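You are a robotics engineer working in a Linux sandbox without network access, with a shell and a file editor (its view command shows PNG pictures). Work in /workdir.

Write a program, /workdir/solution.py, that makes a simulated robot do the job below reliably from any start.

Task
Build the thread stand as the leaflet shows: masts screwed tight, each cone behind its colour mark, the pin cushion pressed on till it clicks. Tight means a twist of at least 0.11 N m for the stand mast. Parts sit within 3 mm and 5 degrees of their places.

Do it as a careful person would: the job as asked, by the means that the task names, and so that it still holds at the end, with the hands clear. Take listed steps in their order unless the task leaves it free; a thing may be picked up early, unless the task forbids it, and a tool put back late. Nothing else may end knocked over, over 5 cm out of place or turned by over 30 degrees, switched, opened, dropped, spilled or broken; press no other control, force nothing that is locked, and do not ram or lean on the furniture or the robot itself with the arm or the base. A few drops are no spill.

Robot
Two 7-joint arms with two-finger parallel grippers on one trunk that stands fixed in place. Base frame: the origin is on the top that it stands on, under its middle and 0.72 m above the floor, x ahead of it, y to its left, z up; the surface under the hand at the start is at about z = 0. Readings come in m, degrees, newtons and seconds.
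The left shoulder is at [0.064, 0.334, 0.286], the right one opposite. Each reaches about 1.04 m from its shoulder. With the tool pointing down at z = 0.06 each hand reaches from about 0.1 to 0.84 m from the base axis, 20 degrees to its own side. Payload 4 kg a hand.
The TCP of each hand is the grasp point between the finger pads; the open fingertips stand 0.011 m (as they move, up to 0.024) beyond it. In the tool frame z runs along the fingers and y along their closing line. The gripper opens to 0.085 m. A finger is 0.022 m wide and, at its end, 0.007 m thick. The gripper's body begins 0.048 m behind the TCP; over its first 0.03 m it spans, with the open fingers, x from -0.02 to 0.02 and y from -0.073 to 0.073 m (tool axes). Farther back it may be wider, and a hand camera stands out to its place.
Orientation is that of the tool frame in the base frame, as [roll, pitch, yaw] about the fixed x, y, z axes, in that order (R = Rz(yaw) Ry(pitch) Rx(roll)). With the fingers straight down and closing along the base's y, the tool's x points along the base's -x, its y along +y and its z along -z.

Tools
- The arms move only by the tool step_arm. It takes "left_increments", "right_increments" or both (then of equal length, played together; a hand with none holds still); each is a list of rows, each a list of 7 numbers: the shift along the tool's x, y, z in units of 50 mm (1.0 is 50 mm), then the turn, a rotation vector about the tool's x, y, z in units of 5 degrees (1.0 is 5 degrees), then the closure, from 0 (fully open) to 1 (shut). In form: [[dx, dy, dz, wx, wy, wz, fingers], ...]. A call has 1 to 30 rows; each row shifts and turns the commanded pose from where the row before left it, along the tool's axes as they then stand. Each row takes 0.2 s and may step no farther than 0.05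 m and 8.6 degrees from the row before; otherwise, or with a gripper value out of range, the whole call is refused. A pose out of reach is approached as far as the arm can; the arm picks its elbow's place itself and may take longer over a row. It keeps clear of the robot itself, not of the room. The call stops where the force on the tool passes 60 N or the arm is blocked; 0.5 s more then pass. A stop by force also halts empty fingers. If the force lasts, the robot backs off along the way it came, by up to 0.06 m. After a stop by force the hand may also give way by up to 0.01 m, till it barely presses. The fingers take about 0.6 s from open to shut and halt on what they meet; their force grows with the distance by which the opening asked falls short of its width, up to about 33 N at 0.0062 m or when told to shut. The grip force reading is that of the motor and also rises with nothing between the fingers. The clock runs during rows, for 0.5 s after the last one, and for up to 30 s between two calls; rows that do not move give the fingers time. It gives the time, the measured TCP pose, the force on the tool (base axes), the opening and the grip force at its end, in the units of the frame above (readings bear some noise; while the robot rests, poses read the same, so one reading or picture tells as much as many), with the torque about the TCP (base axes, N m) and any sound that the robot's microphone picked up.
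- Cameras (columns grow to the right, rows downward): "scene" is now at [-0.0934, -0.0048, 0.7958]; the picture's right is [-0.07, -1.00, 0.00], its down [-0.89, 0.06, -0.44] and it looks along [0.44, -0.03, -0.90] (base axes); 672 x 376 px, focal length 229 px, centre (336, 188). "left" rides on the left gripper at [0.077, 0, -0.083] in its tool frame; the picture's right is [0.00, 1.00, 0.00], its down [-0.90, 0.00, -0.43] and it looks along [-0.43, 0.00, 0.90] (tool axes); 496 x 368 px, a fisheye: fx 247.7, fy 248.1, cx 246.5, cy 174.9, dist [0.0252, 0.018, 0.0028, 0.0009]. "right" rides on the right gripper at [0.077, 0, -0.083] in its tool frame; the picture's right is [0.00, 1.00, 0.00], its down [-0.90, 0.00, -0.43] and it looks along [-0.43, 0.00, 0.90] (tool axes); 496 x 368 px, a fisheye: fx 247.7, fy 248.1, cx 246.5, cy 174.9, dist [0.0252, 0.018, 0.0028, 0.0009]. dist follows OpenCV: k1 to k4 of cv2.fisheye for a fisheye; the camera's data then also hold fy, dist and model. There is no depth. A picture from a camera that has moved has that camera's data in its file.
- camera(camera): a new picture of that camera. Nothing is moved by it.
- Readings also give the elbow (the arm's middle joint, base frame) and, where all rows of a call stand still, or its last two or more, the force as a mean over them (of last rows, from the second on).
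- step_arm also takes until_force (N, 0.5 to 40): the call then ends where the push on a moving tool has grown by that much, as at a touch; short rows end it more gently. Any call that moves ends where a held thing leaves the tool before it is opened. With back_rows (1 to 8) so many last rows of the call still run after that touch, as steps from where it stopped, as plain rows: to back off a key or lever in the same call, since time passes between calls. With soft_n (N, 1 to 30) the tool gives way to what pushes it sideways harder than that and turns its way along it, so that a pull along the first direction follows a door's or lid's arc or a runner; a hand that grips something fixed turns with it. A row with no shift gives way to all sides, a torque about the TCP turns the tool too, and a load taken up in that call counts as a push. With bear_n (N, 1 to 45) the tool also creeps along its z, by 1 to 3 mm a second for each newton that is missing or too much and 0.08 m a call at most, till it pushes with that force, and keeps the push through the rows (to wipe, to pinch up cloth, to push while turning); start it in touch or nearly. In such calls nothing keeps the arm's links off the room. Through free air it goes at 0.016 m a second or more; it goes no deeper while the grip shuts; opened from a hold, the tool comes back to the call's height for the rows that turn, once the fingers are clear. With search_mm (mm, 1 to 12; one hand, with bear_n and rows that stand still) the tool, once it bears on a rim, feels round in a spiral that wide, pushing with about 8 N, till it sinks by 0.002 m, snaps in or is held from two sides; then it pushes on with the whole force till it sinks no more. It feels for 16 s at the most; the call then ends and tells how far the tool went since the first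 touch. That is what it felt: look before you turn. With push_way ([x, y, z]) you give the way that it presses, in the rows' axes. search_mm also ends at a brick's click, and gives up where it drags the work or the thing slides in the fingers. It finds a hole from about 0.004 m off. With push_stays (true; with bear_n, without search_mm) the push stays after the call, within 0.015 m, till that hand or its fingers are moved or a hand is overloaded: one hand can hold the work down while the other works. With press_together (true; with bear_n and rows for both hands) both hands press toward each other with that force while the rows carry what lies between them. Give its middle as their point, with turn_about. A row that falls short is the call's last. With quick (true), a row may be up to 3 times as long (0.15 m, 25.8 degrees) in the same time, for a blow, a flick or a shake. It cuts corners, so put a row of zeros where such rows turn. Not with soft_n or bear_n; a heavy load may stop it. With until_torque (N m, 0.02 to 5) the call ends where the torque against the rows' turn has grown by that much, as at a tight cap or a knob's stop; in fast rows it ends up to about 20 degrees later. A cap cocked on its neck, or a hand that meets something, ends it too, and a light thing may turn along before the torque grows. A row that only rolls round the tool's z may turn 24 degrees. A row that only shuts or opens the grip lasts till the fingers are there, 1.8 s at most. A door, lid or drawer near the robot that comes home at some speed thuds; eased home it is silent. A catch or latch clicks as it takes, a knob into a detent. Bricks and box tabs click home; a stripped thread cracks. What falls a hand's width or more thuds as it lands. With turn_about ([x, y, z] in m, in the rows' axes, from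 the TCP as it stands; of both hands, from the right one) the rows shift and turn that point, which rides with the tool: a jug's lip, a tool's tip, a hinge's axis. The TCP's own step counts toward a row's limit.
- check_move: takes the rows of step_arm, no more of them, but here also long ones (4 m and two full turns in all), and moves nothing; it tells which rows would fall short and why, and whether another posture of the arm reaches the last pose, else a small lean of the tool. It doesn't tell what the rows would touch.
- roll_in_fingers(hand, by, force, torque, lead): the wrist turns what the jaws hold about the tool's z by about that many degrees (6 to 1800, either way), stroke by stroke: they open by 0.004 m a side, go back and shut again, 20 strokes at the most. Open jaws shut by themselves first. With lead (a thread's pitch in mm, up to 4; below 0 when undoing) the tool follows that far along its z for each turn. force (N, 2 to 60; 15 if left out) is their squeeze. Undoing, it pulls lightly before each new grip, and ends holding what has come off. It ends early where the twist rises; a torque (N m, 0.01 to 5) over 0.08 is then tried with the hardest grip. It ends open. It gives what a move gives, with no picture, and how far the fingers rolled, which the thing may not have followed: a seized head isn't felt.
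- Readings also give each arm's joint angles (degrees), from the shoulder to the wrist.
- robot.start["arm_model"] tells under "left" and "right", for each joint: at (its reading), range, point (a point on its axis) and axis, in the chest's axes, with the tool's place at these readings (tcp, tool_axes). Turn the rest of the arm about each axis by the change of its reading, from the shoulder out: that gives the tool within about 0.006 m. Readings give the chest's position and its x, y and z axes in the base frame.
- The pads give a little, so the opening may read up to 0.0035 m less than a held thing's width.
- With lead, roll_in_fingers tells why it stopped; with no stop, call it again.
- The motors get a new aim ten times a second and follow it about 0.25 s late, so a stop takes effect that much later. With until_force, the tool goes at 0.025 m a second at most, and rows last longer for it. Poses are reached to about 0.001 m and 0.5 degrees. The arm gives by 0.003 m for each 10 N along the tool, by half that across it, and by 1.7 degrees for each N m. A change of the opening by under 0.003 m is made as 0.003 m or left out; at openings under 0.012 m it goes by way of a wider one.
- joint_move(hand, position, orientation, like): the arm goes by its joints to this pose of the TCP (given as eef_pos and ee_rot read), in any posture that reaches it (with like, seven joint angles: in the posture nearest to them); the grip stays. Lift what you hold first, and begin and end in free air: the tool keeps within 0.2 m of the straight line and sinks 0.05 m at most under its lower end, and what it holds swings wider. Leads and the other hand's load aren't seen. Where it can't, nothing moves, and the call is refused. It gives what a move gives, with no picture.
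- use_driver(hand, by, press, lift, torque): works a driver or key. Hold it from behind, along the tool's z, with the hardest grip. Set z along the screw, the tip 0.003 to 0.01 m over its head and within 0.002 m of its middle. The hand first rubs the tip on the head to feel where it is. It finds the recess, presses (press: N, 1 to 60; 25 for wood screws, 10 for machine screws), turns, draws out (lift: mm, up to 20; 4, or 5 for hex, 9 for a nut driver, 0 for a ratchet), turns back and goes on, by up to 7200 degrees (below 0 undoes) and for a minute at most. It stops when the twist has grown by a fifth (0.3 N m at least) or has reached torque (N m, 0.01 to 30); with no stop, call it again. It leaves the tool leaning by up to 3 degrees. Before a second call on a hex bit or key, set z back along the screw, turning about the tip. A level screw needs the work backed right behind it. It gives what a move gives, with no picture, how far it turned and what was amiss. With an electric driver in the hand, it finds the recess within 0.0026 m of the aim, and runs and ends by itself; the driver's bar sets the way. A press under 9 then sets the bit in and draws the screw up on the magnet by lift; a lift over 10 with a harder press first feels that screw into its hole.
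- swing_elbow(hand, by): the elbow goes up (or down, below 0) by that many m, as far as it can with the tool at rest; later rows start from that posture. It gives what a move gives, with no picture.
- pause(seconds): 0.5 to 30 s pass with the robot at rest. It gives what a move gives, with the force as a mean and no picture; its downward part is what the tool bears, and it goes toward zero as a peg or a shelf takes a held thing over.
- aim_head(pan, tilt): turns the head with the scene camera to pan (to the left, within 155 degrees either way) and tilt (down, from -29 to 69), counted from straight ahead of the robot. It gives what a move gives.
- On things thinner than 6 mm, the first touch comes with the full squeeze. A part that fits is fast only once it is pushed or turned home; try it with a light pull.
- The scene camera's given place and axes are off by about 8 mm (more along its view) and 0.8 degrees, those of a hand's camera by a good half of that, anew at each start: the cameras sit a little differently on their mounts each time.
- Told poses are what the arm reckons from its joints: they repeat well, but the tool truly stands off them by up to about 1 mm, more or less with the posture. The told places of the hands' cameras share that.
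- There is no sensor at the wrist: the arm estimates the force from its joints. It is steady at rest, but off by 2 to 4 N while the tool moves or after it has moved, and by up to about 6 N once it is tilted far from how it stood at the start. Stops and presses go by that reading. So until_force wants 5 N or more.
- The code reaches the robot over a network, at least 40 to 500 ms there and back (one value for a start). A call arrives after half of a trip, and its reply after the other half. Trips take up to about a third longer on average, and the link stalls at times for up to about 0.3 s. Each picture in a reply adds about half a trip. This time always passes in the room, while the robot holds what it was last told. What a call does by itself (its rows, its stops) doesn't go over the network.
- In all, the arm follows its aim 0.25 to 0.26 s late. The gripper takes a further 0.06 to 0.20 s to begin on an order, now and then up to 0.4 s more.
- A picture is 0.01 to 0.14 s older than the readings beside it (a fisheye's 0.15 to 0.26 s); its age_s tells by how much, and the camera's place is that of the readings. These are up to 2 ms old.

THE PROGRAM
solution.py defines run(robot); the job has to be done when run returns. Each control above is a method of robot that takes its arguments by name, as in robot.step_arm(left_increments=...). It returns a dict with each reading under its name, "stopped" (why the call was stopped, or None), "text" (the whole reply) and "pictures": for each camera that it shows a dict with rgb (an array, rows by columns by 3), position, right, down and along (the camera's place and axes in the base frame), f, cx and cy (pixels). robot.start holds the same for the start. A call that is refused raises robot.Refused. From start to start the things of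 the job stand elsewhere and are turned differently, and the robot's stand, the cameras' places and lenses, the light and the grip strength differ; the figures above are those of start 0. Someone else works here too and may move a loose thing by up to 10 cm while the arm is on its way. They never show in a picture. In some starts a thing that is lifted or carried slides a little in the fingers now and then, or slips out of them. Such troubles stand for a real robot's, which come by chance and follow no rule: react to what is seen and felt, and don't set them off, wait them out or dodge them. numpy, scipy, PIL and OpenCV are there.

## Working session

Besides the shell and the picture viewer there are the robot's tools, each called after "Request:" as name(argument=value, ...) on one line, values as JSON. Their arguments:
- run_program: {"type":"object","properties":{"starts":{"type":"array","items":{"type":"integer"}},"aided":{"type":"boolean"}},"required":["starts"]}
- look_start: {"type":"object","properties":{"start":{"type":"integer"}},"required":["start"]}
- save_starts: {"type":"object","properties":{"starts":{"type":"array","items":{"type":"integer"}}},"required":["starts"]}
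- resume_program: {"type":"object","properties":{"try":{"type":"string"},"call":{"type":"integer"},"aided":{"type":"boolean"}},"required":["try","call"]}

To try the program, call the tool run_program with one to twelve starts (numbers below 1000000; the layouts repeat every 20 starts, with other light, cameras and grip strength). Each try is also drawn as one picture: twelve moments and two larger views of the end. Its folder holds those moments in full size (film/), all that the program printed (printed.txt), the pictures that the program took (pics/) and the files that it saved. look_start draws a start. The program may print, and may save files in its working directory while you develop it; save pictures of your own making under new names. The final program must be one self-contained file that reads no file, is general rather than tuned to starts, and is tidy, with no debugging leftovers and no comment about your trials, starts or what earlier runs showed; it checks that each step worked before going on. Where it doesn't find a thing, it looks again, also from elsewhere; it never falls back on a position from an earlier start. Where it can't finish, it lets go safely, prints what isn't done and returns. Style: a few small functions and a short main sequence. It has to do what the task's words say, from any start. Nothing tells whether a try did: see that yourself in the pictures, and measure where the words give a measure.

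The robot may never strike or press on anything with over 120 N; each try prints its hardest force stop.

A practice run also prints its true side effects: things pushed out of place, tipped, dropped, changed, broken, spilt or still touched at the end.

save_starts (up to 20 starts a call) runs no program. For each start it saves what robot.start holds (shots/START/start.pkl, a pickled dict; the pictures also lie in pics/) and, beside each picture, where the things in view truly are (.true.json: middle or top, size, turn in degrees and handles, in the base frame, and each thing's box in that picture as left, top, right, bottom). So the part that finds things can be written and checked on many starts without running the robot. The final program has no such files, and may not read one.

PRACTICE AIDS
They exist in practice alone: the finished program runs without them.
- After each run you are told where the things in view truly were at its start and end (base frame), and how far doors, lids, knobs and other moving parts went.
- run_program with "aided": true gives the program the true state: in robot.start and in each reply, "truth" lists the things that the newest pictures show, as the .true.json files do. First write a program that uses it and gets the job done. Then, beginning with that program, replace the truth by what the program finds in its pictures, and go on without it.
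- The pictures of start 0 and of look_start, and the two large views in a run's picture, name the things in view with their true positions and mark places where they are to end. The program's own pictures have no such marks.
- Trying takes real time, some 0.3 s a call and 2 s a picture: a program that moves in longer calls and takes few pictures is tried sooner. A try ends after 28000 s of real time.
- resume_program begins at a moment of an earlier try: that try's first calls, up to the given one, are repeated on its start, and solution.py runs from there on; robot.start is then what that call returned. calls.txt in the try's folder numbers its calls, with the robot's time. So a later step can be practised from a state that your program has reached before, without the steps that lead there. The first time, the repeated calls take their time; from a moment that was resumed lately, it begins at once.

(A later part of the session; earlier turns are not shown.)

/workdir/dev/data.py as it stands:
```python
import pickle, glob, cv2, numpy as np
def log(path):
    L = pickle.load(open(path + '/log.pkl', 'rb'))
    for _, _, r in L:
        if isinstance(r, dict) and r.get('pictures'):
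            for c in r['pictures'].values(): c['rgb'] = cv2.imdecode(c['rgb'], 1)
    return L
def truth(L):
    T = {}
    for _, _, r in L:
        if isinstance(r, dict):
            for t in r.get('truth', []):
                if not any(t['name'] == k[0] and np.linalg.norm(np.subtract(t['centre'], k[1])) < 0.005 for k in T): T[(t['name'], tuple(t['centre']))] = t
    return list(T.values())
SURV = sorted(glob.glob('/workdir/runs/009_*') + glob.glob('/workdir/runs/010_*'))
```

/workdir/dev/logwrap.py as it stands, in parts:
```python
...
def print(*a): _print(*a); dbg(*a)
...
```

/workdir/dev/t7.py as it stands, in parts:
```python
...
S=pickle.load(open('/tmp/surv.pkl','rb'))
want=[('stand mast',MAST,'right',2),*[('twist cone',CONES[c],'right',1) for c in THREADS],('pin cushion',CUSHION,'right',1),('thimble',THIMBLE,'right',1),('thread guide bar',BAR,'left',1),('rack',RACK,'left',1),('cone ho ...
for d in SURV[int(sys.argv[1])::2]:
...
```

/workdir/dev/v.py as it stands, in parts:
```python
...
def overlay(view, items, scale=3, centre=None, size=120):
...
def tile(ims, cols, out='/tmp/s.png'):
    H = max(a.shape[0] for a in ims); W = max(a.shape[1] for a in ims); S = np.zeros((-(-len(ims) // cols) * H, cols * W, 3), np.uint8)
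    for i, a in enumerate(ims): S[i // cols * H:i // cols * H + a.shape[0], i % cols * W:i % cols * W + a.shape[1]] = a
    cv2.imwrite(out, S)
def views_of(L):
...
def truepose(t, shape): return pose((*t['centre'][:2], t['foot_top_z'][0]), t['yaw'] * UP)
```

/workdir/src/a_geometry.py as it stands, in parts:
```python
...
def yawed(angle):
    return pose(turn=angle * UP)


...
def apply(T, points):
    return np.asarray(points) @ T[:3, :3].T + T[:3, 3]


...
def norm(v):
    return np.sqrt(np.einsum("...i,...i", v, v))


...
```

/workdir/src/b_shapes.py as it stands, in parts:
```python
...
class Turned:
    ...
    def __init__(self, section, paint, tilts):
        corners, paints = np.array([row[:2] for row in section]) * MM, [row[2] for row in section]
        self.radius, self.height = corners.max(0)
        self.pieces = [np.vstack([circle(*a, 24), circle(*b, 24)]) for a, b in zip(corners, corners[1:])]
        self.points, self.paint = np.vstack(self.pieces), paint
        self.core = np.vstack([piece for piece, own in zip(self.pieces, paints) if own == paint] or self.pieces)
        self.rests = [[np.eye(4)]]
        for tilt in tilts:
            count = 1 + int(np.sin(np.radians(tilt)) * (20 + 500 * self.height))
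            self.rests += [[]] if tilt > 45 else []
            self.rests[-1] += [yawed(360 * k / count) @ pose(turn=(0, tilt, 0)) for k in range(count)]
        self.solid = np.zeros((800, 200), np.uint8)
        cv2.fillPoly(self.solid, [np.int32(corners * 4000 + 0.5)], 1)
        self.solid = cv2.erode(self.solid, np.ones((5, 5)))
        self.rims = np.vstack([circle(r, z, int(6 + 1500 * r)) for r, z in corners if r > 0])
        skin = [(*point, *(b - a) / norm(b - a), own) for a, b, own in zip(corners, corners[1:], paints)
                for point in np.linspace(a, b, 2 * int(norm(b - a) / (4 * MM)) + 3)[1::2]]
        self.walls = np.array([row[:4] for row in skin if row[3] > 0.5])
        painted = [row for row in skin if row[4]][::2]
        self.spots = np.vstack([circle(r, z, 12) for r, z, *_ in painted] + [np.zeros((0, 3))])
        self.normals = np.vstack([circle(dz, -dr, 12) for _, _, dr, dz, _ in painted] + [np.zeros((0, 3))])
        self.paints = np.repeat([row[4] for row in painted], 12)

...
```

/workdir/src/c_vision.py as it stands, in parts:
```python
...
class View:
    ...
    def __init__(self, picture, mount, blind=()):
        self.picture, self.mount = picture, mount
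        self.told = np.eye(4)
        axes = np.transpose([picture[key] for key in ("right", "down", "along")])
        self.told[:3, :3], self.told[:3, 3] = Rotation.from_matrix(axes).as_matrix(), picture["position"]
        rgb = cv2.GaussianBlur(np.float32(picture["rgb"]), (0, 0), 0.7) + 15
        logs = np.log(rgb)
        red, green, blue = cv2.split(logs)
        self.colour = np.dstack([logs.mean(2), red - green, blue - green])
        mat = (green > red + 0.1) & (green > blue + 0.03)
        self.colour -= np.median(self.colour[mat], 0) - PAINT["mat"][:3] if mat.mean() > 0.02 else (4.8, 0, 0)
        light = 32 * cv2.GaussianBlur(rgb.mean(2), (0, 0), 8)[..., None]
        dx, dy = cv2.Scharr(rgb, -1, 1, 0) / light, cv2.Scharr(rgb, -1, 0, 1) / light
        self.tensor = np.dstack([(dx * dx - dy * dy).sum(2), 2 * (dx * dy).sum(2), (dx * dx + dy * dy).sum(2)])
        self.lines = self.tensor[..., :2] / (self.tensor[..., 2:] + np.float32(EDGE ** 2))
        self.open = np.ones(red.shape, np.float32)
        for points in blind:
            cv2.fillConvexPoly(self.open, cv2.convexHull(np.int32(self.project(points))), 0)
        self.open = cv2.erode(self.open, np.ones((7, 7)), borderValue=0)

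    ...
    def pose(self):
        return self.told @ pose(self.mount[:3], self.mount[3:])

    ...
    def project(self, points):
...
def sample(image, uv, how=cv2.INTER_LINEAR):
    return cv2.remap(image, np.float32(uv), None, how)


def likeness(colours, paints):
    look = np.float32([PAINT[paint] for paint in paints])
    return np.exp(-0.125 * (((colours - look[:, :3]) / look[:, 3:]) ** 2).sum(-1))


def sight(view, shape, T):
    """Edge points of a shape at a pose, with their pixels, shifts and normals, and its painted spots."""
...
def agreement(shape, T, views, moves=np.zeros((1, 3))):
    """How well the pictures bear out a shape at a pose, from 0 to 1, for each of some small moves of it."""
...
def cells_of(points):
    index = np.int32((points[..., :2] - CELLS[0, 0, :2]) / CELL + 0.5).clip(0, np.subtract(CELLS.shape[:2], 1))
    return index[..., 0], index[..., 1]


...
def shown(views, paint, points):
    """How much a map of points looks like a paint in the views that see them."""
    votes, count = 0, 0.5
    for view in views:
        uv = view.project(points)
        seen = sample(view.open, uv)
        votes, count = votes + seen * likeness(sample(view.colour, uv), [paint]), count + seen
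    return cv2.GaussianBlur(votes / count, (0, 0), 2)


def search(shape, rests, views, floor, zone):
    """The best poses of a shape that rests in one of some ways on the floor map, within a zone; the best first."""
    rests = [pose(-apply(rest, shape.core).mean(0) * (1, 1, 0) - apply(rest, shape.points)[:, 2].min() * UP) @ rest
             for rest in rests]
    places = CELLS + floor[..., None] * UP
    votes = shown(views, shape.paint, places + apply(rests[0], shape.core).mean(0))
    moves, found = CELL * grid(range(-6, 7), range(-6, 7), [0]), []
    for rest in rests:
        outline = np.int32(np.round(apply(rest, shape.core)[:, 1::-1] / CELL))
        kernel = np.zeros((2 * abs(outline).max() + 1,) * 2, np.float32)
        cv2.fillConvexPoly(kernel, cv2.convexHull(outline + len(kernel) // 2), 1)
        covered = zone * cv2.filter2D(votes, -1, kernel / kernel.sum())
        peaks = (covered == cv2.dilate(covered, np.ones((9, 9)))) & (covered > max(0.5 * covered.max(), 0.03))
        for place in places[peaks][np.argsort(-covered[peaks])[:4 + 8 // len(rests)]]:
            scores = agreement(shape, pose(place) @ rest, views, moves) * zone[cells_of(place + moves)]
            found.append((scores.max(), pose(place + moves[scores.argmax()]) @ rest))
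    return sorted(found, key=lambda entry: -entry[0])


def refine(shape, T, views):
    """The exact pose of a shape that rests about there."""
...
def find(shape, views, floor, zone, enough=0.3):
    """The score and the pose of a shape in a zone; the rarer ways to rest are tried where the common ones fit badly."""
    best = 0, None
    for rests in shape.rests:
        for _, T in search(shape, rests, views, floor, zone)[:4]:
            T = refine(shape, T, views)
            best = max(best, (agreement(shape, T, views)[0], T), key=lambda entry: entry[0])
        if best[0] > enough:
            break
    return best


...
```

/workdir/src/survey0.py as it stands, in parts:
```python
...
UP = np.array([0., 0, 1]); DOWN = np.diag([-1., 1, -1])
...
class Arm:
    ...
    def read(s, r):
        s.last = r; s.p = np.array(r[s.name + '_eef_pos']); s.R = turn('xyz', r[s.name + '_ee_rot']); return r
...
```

View /tmp/s.png

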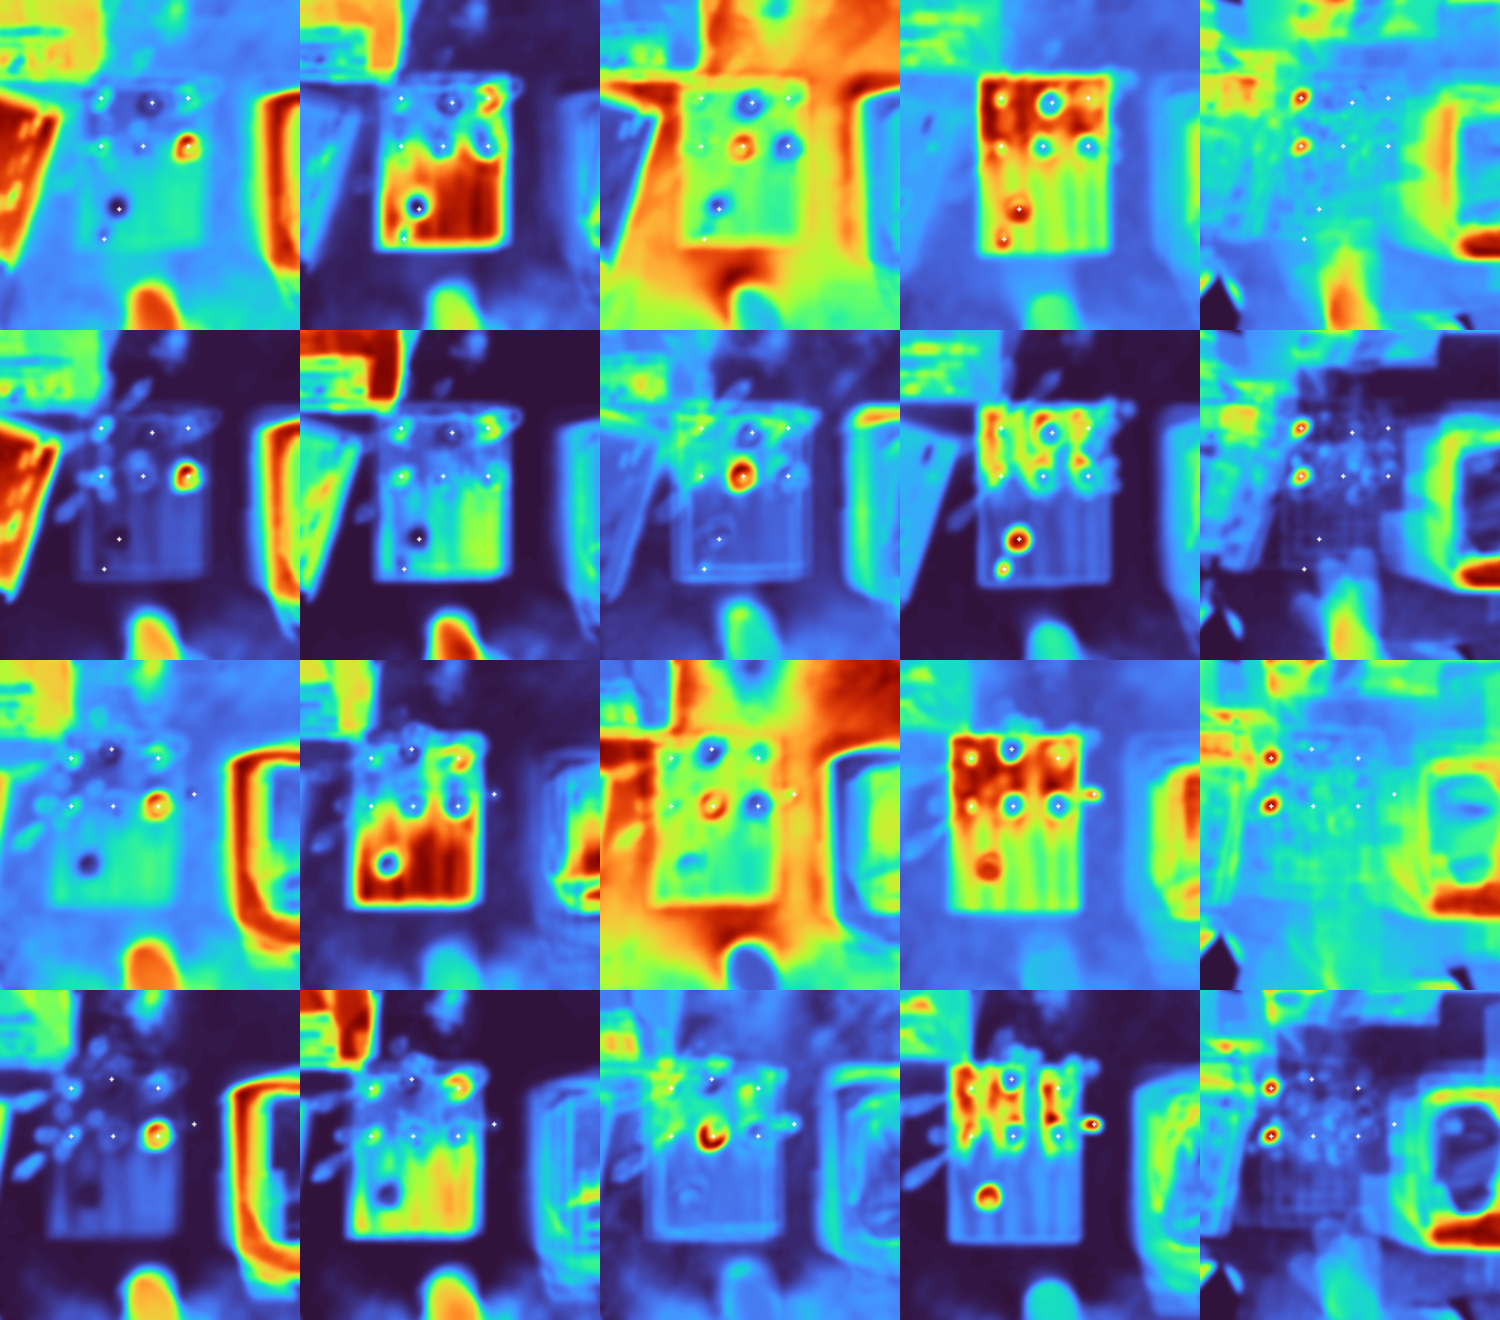

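```bash
cd /workdir; python3 - <<'E'
s=open('src/b_shapes.py').read()
s=s.replace('''            self.rests += [[]] if tilt > 45 else []
            self.rests[-1] += [yawed(360 * k / count) @ pose(turn=(0, tilt, 0)) for k in range(count)]
''','''            self.rests.append([yawed(360 * k / count) @ pose(turn=(0, tilt, 0)) for k in range(count)])
''')
open('src/b_shapes.py','w').write(s)
s=open('src/c_vision.py').read()
s=s.replace('''        self.open = np.ones(red.shape, np.float32)
''','''        floor = np.maximum(likeness(self.colour, ["mat"]), likeness(self.colour, ["wood"]))
        self.striking = (1 - floor) * (2 * cv2.GaussianBlur(norm(self.lines), (0, 0), 4)).clip(0, 1)
        self.open = np.ones(red.shape, np.float32)
''')
s=s.replace('''        votes, count = votes + seen * likeness(sample(view.colour, uv), [paint]), count + seen
''','''        weight = 1 if paint in ("mat", "wood", "plate") else sample(view.striking, uv)
        votes, count = votes + seen * weight * likeness(sample(view.colour, uv), [paint]), count + seen
''')
s=s.replace("(covered > max(0.5 * covered.max(), 0.03))","(covered > 0.4 * covered.max() + 0.01)")
s=s.replace("[:4 + 8 // len(rests)]","[:6 + 24 // len(rests)]")
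s=s.replace('''    for rests in shape.rests:
        for _, T in search(shape, rests, views, floor, zone)[:4]:
            T = refine(shape, T, views)
            best = max(best, (agreement(shape, T, views)[0], T), key=lambda entry: entry[0])
        if best[0] > enough:
            break
''','''    for rests in shape.rests:
        if best[0] < enough or len(rests) < 20:
            for _, T in search(shape, rests, views, floor, zone)[:3]:
                T = refine(shape, T, views)
                score = agreement(shape, T, views)[0] * (1 if T[2, 2] > 0.999 else 0.93)
                best = max(best, (score, T), key=lambda entry: entry[0])
''')
open('src/c_vision.py','w').write(s)
E
cd dev;  export OMP_NUM_THREADS=1 OPENBLAS_NUM_THREADS=1; (timeout 550 python3 t7.py 0 > /tmp/a.txt 2>&1 & timeout 550 python3 t7.py 1 > /tmp/b.txt 2>&1; wait); cat /tmp/a.txt /tmp/b.txt | sed 's/twist co //g; s/stand ma/M/; s/pin cush/C/; s/thread g/B/; s/cone hol/H/'
```

```text
t0 M 0.45 0.39 [0.19] | 0.56 [0.10] | 0.49 [0.10] | 0.46 [0.19] | 0.51 [0.14] | C 0.42 [0.05] | thimble 0.44 [0.25] | B 0.59 [0.15] | rack 0.57 [0.25] | H 0.55 0.55(3mm,0/0) 0.54 0.54(4mm,0/0) [0.15] 51
21 M 0.52 0.49 [0.18] | 0.53 [0.09] | 0.51 [0.13] | 0.42 [0.15] | 0.47(3mm,0/0) [0.13] | C 0.58 [0.06] | thimble 0.43 [0.21] | B 0.61 [0.15] | rack 0.56 [0.24] | H 0.55 0.55 0.51 0.39(1mm,1/14) [0.11] 50
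23 M 0.49 0.48 [0.20] | 0.55 [0.10] | 0.53 [0.16] | 0.46 [0.16] | 0.53 [0.17] | C 0.58 [0.05] | thimble 0.47 [0.24] | B 0.60 [0.16] | rack 0.55 [0.21] | H 0.54 0.53 0.53 0.43(1mm,1/14) [0.10] 55
26 M 0.40 0.32 [0.23] | 0.46 [0.12] | 0.49 [0.11] | 0.41 [0.11] | 0.50 [0.13] | C 0.44 [0.06] | thimble 0.42 [0.25] | B 0.49 [0.12] | rack 0.43 [0.19] | H 0.39 0.39(4mm,0/15) 0.37 0.37(4mm,-1/20) [0.10] 56
29 M 0.46 0.45 [0.18] | 0.52 [0.22] | 0.47 [0.13] | 0.48 [0.16] | 0.51 [0.15] | C 0.60 [0.11] | thimble 0.44 [0.29] | B 0.65 [0.15] | rack 0.55 [0.26] | H 0.61 0.59 0.57 0.39(2mm,-2/22) [0.13] 56
32 M 0.47(79mm,0/0) 0.45 [0.16] | 0.56 [0.17] | 0.51 [0.09] | 0.42 [0.15] | 0.53 [0.16] | C 0.59 [0.06] | thimble 0.56 [0.24] | B 0.58 [0.13] | rack 0.48 [0.27] | H 0.55 0.55(1mm,0/16) 0.55 0.51 [0.11] 54
35 M 0.47 0.42(80mm,0/0) [0.29] | 0.59 [0.12] | 0.56 [0.07] | 0.43 [0.12] | 0.53 [0.11] | C 0.32 [0.05] | thimble 0.47 [0.25] | B 0.60 [0.17] | rack 0.57 [0.23] | H 0.58 0.54 0.54 0.45(1mm,0/20) [0.15] 54
t4 M 0.45 0.40 [0.20] | 0.54 [0.11] | 0.46 [0.09] | 0.48 [0.13] | 0.50 [0.21] | C 0.56 [0.10] | thimble 0.56 [0.21] | B 0.63 [0.16] | rack 0.61 [0.23] | H 0.58 0.56 0.55 0.46(0mm,1/14) [0.13] 50
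22 M 0.49 0.46(80mm,0/0) [0.21] | 0.56 [0.15] | 0.54 [0.11] | 0.42 [0.23] | 0.56 [0.17] | C 0.58 [0.06] | thimble 0.48 [0.26] | B 0.57 [0.14] | rack 0.52 [0.30] | H 0.55 0.51 0.51 0.47 [0.09] 52
25 M 0.43 0.41 [0.18] | 0.55 [0.11] | 0.48 [0.08] | 0.45 [0.16] | 0.52 [0.15] | C 0.60 [0.08] | thimble 0.41 [0.25] | B 0.54 [0.14] | rack 0.52 [0.27] | H 0.58 0.55 0.52(3mm,1/15) 0.38(2mm,-2/18) [0.14] 56
27 M 0.49 0.44 [0.24] | 0.57 [0.12] | 0.53 [0.08] | 0.48 [0.12] | 0.49 [0.12] | C 0.57 [0.05] | thimble 0.48 [0.29] | B 0.60 [0.16] | rack 0.56 [0.26] | H 0.54 0.54 0.51(1mm,-1/18) 0.50 [0.12] 58
30 M 0.51 0.50 [0.14] | 0.60 [0.13] | 0.56 [0.09] | 0.40 [0.07] | 0.55 [0.17] | C 0.35 [0.04] | thimble 0.22(5mm,-1/90) [0.21] | B 0.55 [0.16] | rack 0.55 [0.28] | H 0.55 0.55 0.50(1mm,-0/14) 0.50 [0.18] 57
33 M 0.45 0.42(80mm,0/0) [0.21] | 0.56 [0.10] | 0.58 [0.06] | 0.45 [0.11] | 0.56 [0.14] | C 0.51 [0.06] | thimble 0.47 [0.24] | B 0.51 [0.12] | rack 0.47 [0.20] | H 0.45 0.45 0.41(2mm,-0/20) 0.34(1mm,-1/16) [0.09] 55
36 M 0.43 0.42 [0.14] | 0.55 [0.10] | 0.54 [0.10] | 0.13(265mm,96/0) [0.16] | 0.54 [0.27] | C 0.54(3mm,0/0) [0.12] | thimble 0.52 [0.19] | B 0.59 [0.17] | rack 0.57 [0.26] | H 0.55(3mm,0/0) 0.53 0.53(3mm,0/0) 0.53 [0.12] 61
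```

```bash
cd /workdir/dev; export OMP_NUM_THREADS=1 OPENBLAS_NUM_THREADS=1; cat > t9.py <<'E'
from v import *
S=pickle.load(open('/tmp/surv.pkl','rb')); ims=[]
def load(k,h):
    d=[x for x in SURV if x.endswith(k)][0]; s=S[d]; L=log(d); V=views_of(L)
    for v in V:
        if v.name!='scene': v.mount[:]=s['mounts'][v.name]
    return s,truth(L),[v for v in V if v.name==h][:6]
s,T,vs=load('30','right'); x=[x for x in T if x['name']=='thimble'][0]; print(x)
zone=norm(CELLS[...,:2]-x['centre'][:2])<0.03
f=search(THIMBLE,THIMBLE.rests[1],vs,s['floor'],zone)
for sc,P in f[:6]:
    Q=refine(THIMBLE,P,vs); print(round(sc,2),P[:3,3]*1e3,P[:3,2],agreement(THIMBLE,Q,vs),Q[:3,3]*1e3,Q[:3,2])
Q=refine(THIMBLE,f[0][1],vs); ims+=[overlay(v,[(THIMBLE,Q)],8,np.array(x['centre']),40) for v in vs]
for v in vs: sp=sight(v,THIMBLE,Q)[4]; print(np.median(sample(v.colour,v.project(sp)[None])[0],0))
for k in ('35',):
    s,T,vs=load(k,'right'); x=[x for x in T if x['name']=='pin cushion'][0]; Q=refine(CUSHION,truepose(x,0),vs)
    ims+=[overlay(v,[(CUSHION,Q)],5,np.array(x['centre']),64) for v in vs]
    for v in vs: sp=sight(v,CUSHION,Q)[4]; print(np.median(sample(v.colour,v.project(sp)[None])[0],0))
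s,T,vs=load('36','right'); sh=CONES['cream']
Q=max((refine(sh,truepose(x,0),vs) for x in T if x['name']=='twist cone'),key=lambda Q:agreement(sh,Q,vs)[0]); print(Q[:3,3],agreement(sh,Q,vs))
ims+=[overlay(v,[(sh,Q)],4,apply(Q,0.03*UP),80) for v in vs]
vt=shown(vs,'cream',CELLS+0.038*UP); i,j=cells_of(Q[:3,3]); print(vt[i-12:i+13:3,j-12:j+13:3])
tile(ims,6)
E
python3 t9.py
```

```text
{'name': 'thimble', 'centre': [0.374, -0.4, 0.009], 'size': [0.018, 0.018, 0.023], 'yaw': -10.0, 'tilt': 90, 'foot_top_z': [-0.004, 0.022]}
0.23 [ 370.48 -407.63    8.9 ] [0.2  0.98 0.  ] [0.23] [ 371.96 -406.64    8.69] [0.17 0.99 0.02]
0.22 [ 382.63 -397.02    8.9 ] [-0.98  0.2   0.  ] [0.16] [ 381.15 -399.92    6.82] [-0.96  0.27  0.04]
0.22 [ 364.67 -397.5     8.9 ] [1. 0. 0.] [0.2] [ 367.09 -391.26   12.45] [ 0.95 -0.3  -0.06]
0.21 [ 364.87 -392.98    8.9 ] [ 0.98 -0.2   0.  ] [0.13] [ 368.04 -389.     11.71] [ 0.93 -0.34 -0.13]
0.2 [ 372.5  -407.83    8.9 ] [0. 1. 0.] [0.23] [ 372.71 -406.81    9.14] [0.11 0.99 0.01]
0.2 [ 382.83 -395.      8.9 ] [-1.  0.  0.] [0.1] [ 379.83 -395.43    7.67] [-0.99 -0.12  0.04]
[-0.23  0.06 -0.57]
[-0.22  0.07 -0.5 ]
[-0.42  0.07 -0.6 ]
[-0.53  0.06 -0.53]
[-0.53  0.09 -0.58]
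[-0.31  0.09 -0.27]Traceback (most recent call last):
  File "/workdir/dev/t9.py", line 16, in <module>
    s,T,vs=load(k,'right'); x=[x for x in T if x['name']=='pin cushion'][0]; Q=refine(CUSHION,truepose(x,0),vs)
                              ~~~~~~~~~~~~~~~~~~~~~~~~~~~~~~~~~~~~~~~~~~^^^
IndexError: list index out of range
```

View /tmp/s.png

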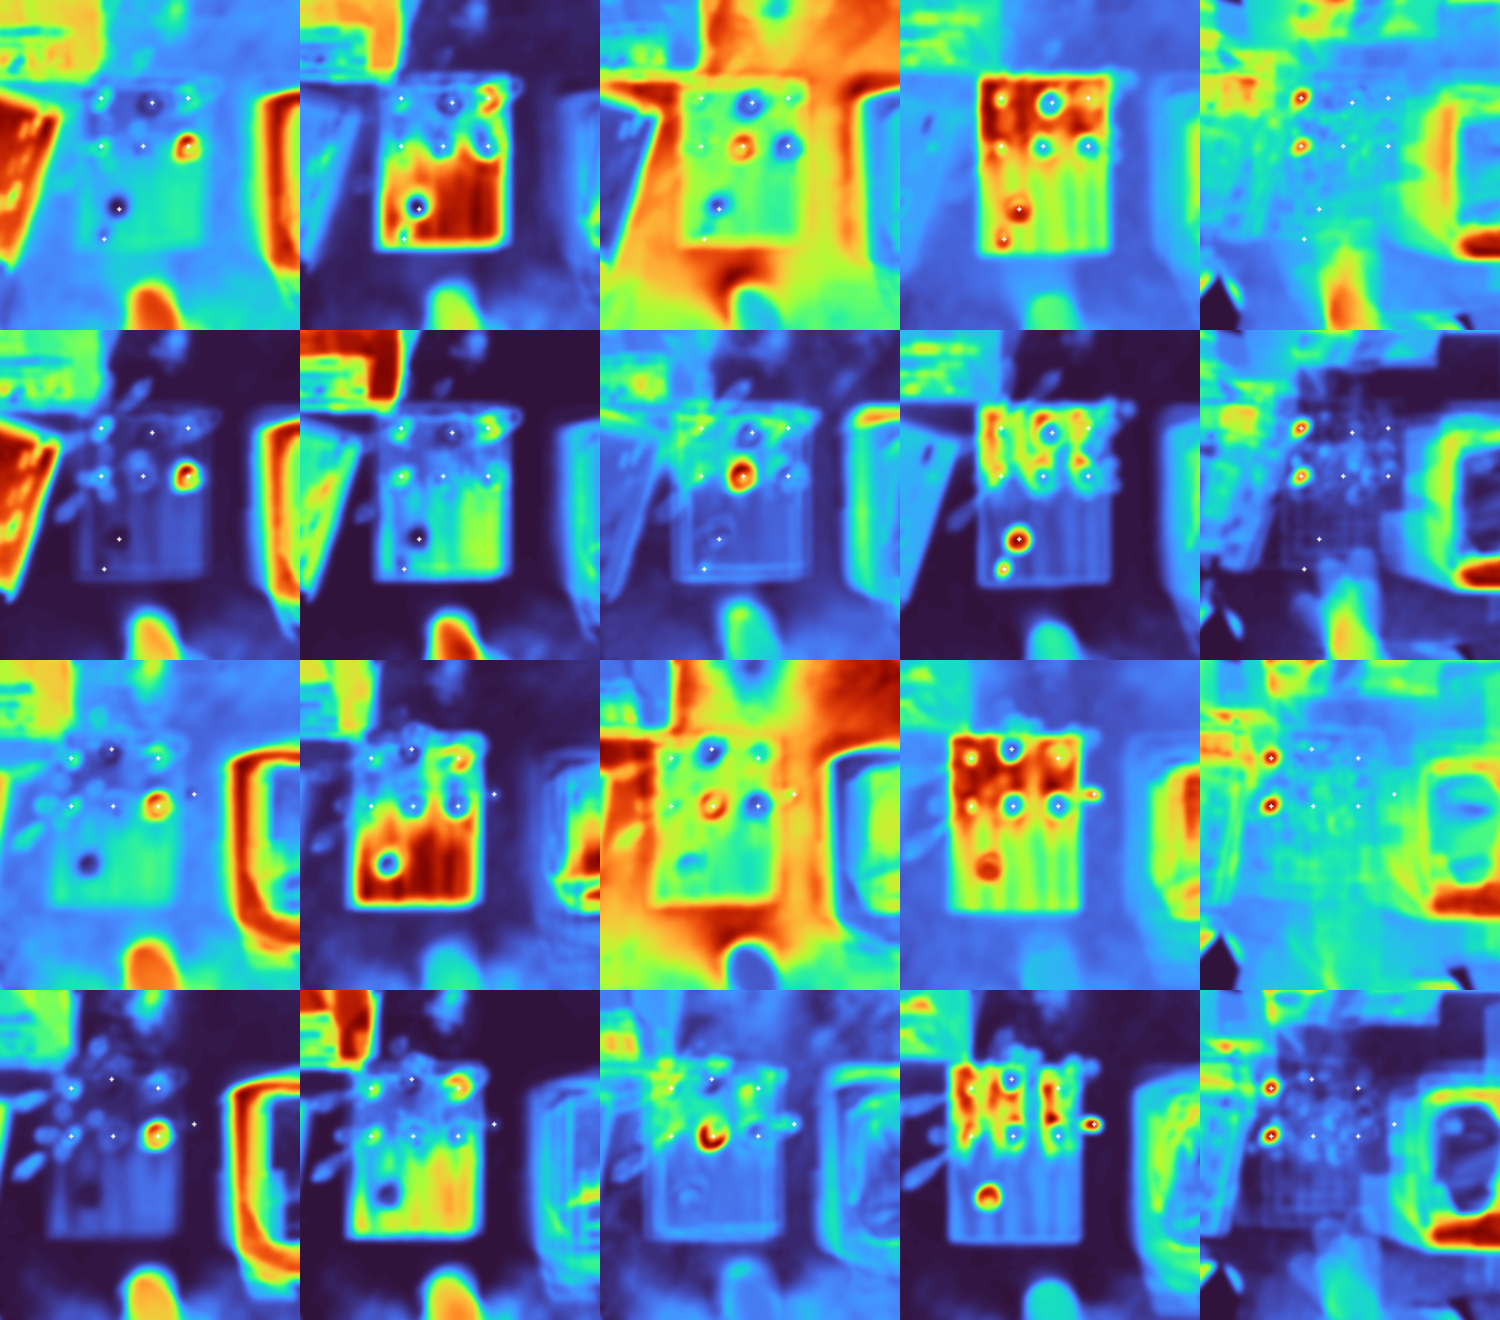

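```bash
cd /workdir/dev; export OMP_NUM_THREADS=1 OPENBLAS_NUM_THREADS=1; sed -i "s/x=\[x for x in T if x\['name'\]=='pin cushion'\]\[0\]; Q=refine(CUSHION,truepose(x,0),vs)/Q=find(CUSHION,vs,s['floor'],(s['clutter']==0)\&(CELLS[...,1]<0))[1]; x={'centre':Q[:3,3]+0.015*UP}/" t9.py; python3 t9.py | tail -17
```

```text
[-0.31  0.09 -0.27]
[ 0.21  0.21 -0.5 ]
[ 0.25  0.2  -0.45]
[ 0.35  0.16 -0.32]
[ 0.25  0.11 -0.34]
[ 0.18  0.21 -0.52]
[ 0.18  0.18 -0.48]
[ 0.38 -0.33  0.01] [0.51]
[[0.06 0.06 0.05 0.05 0.06 0.07 0.06 0.05 0.03]
 [0.06 0.05 0.06 0.09 0.1  0.1  0.08 0.06 0.03]
 [0.05 0.07 0.11 0.15 0.15 0.12 0.09 0.06 0.04]
 [0.07 0.1  0.15 0.17 0.14 0.11 0.08 0.06 0.04]
 [0.08 0.11 0.14 0.15 0.12 0.09 0.08 0.06 0.04]
 [0.06 0.09 0.13 0.15 0.14 0.12 0.09 0.06 0.05]
 [0.06 0.07 0.11 0.15 0.15 0.13 0.09 0.06 0.05]
 [0.06 0.07 0.09 0.11 0.12 0.1  0.08 0.06 0.05]
 [0.04 0.06 0.07 0.07 0.07 0.07 0.06 0.06 0.05]]
```

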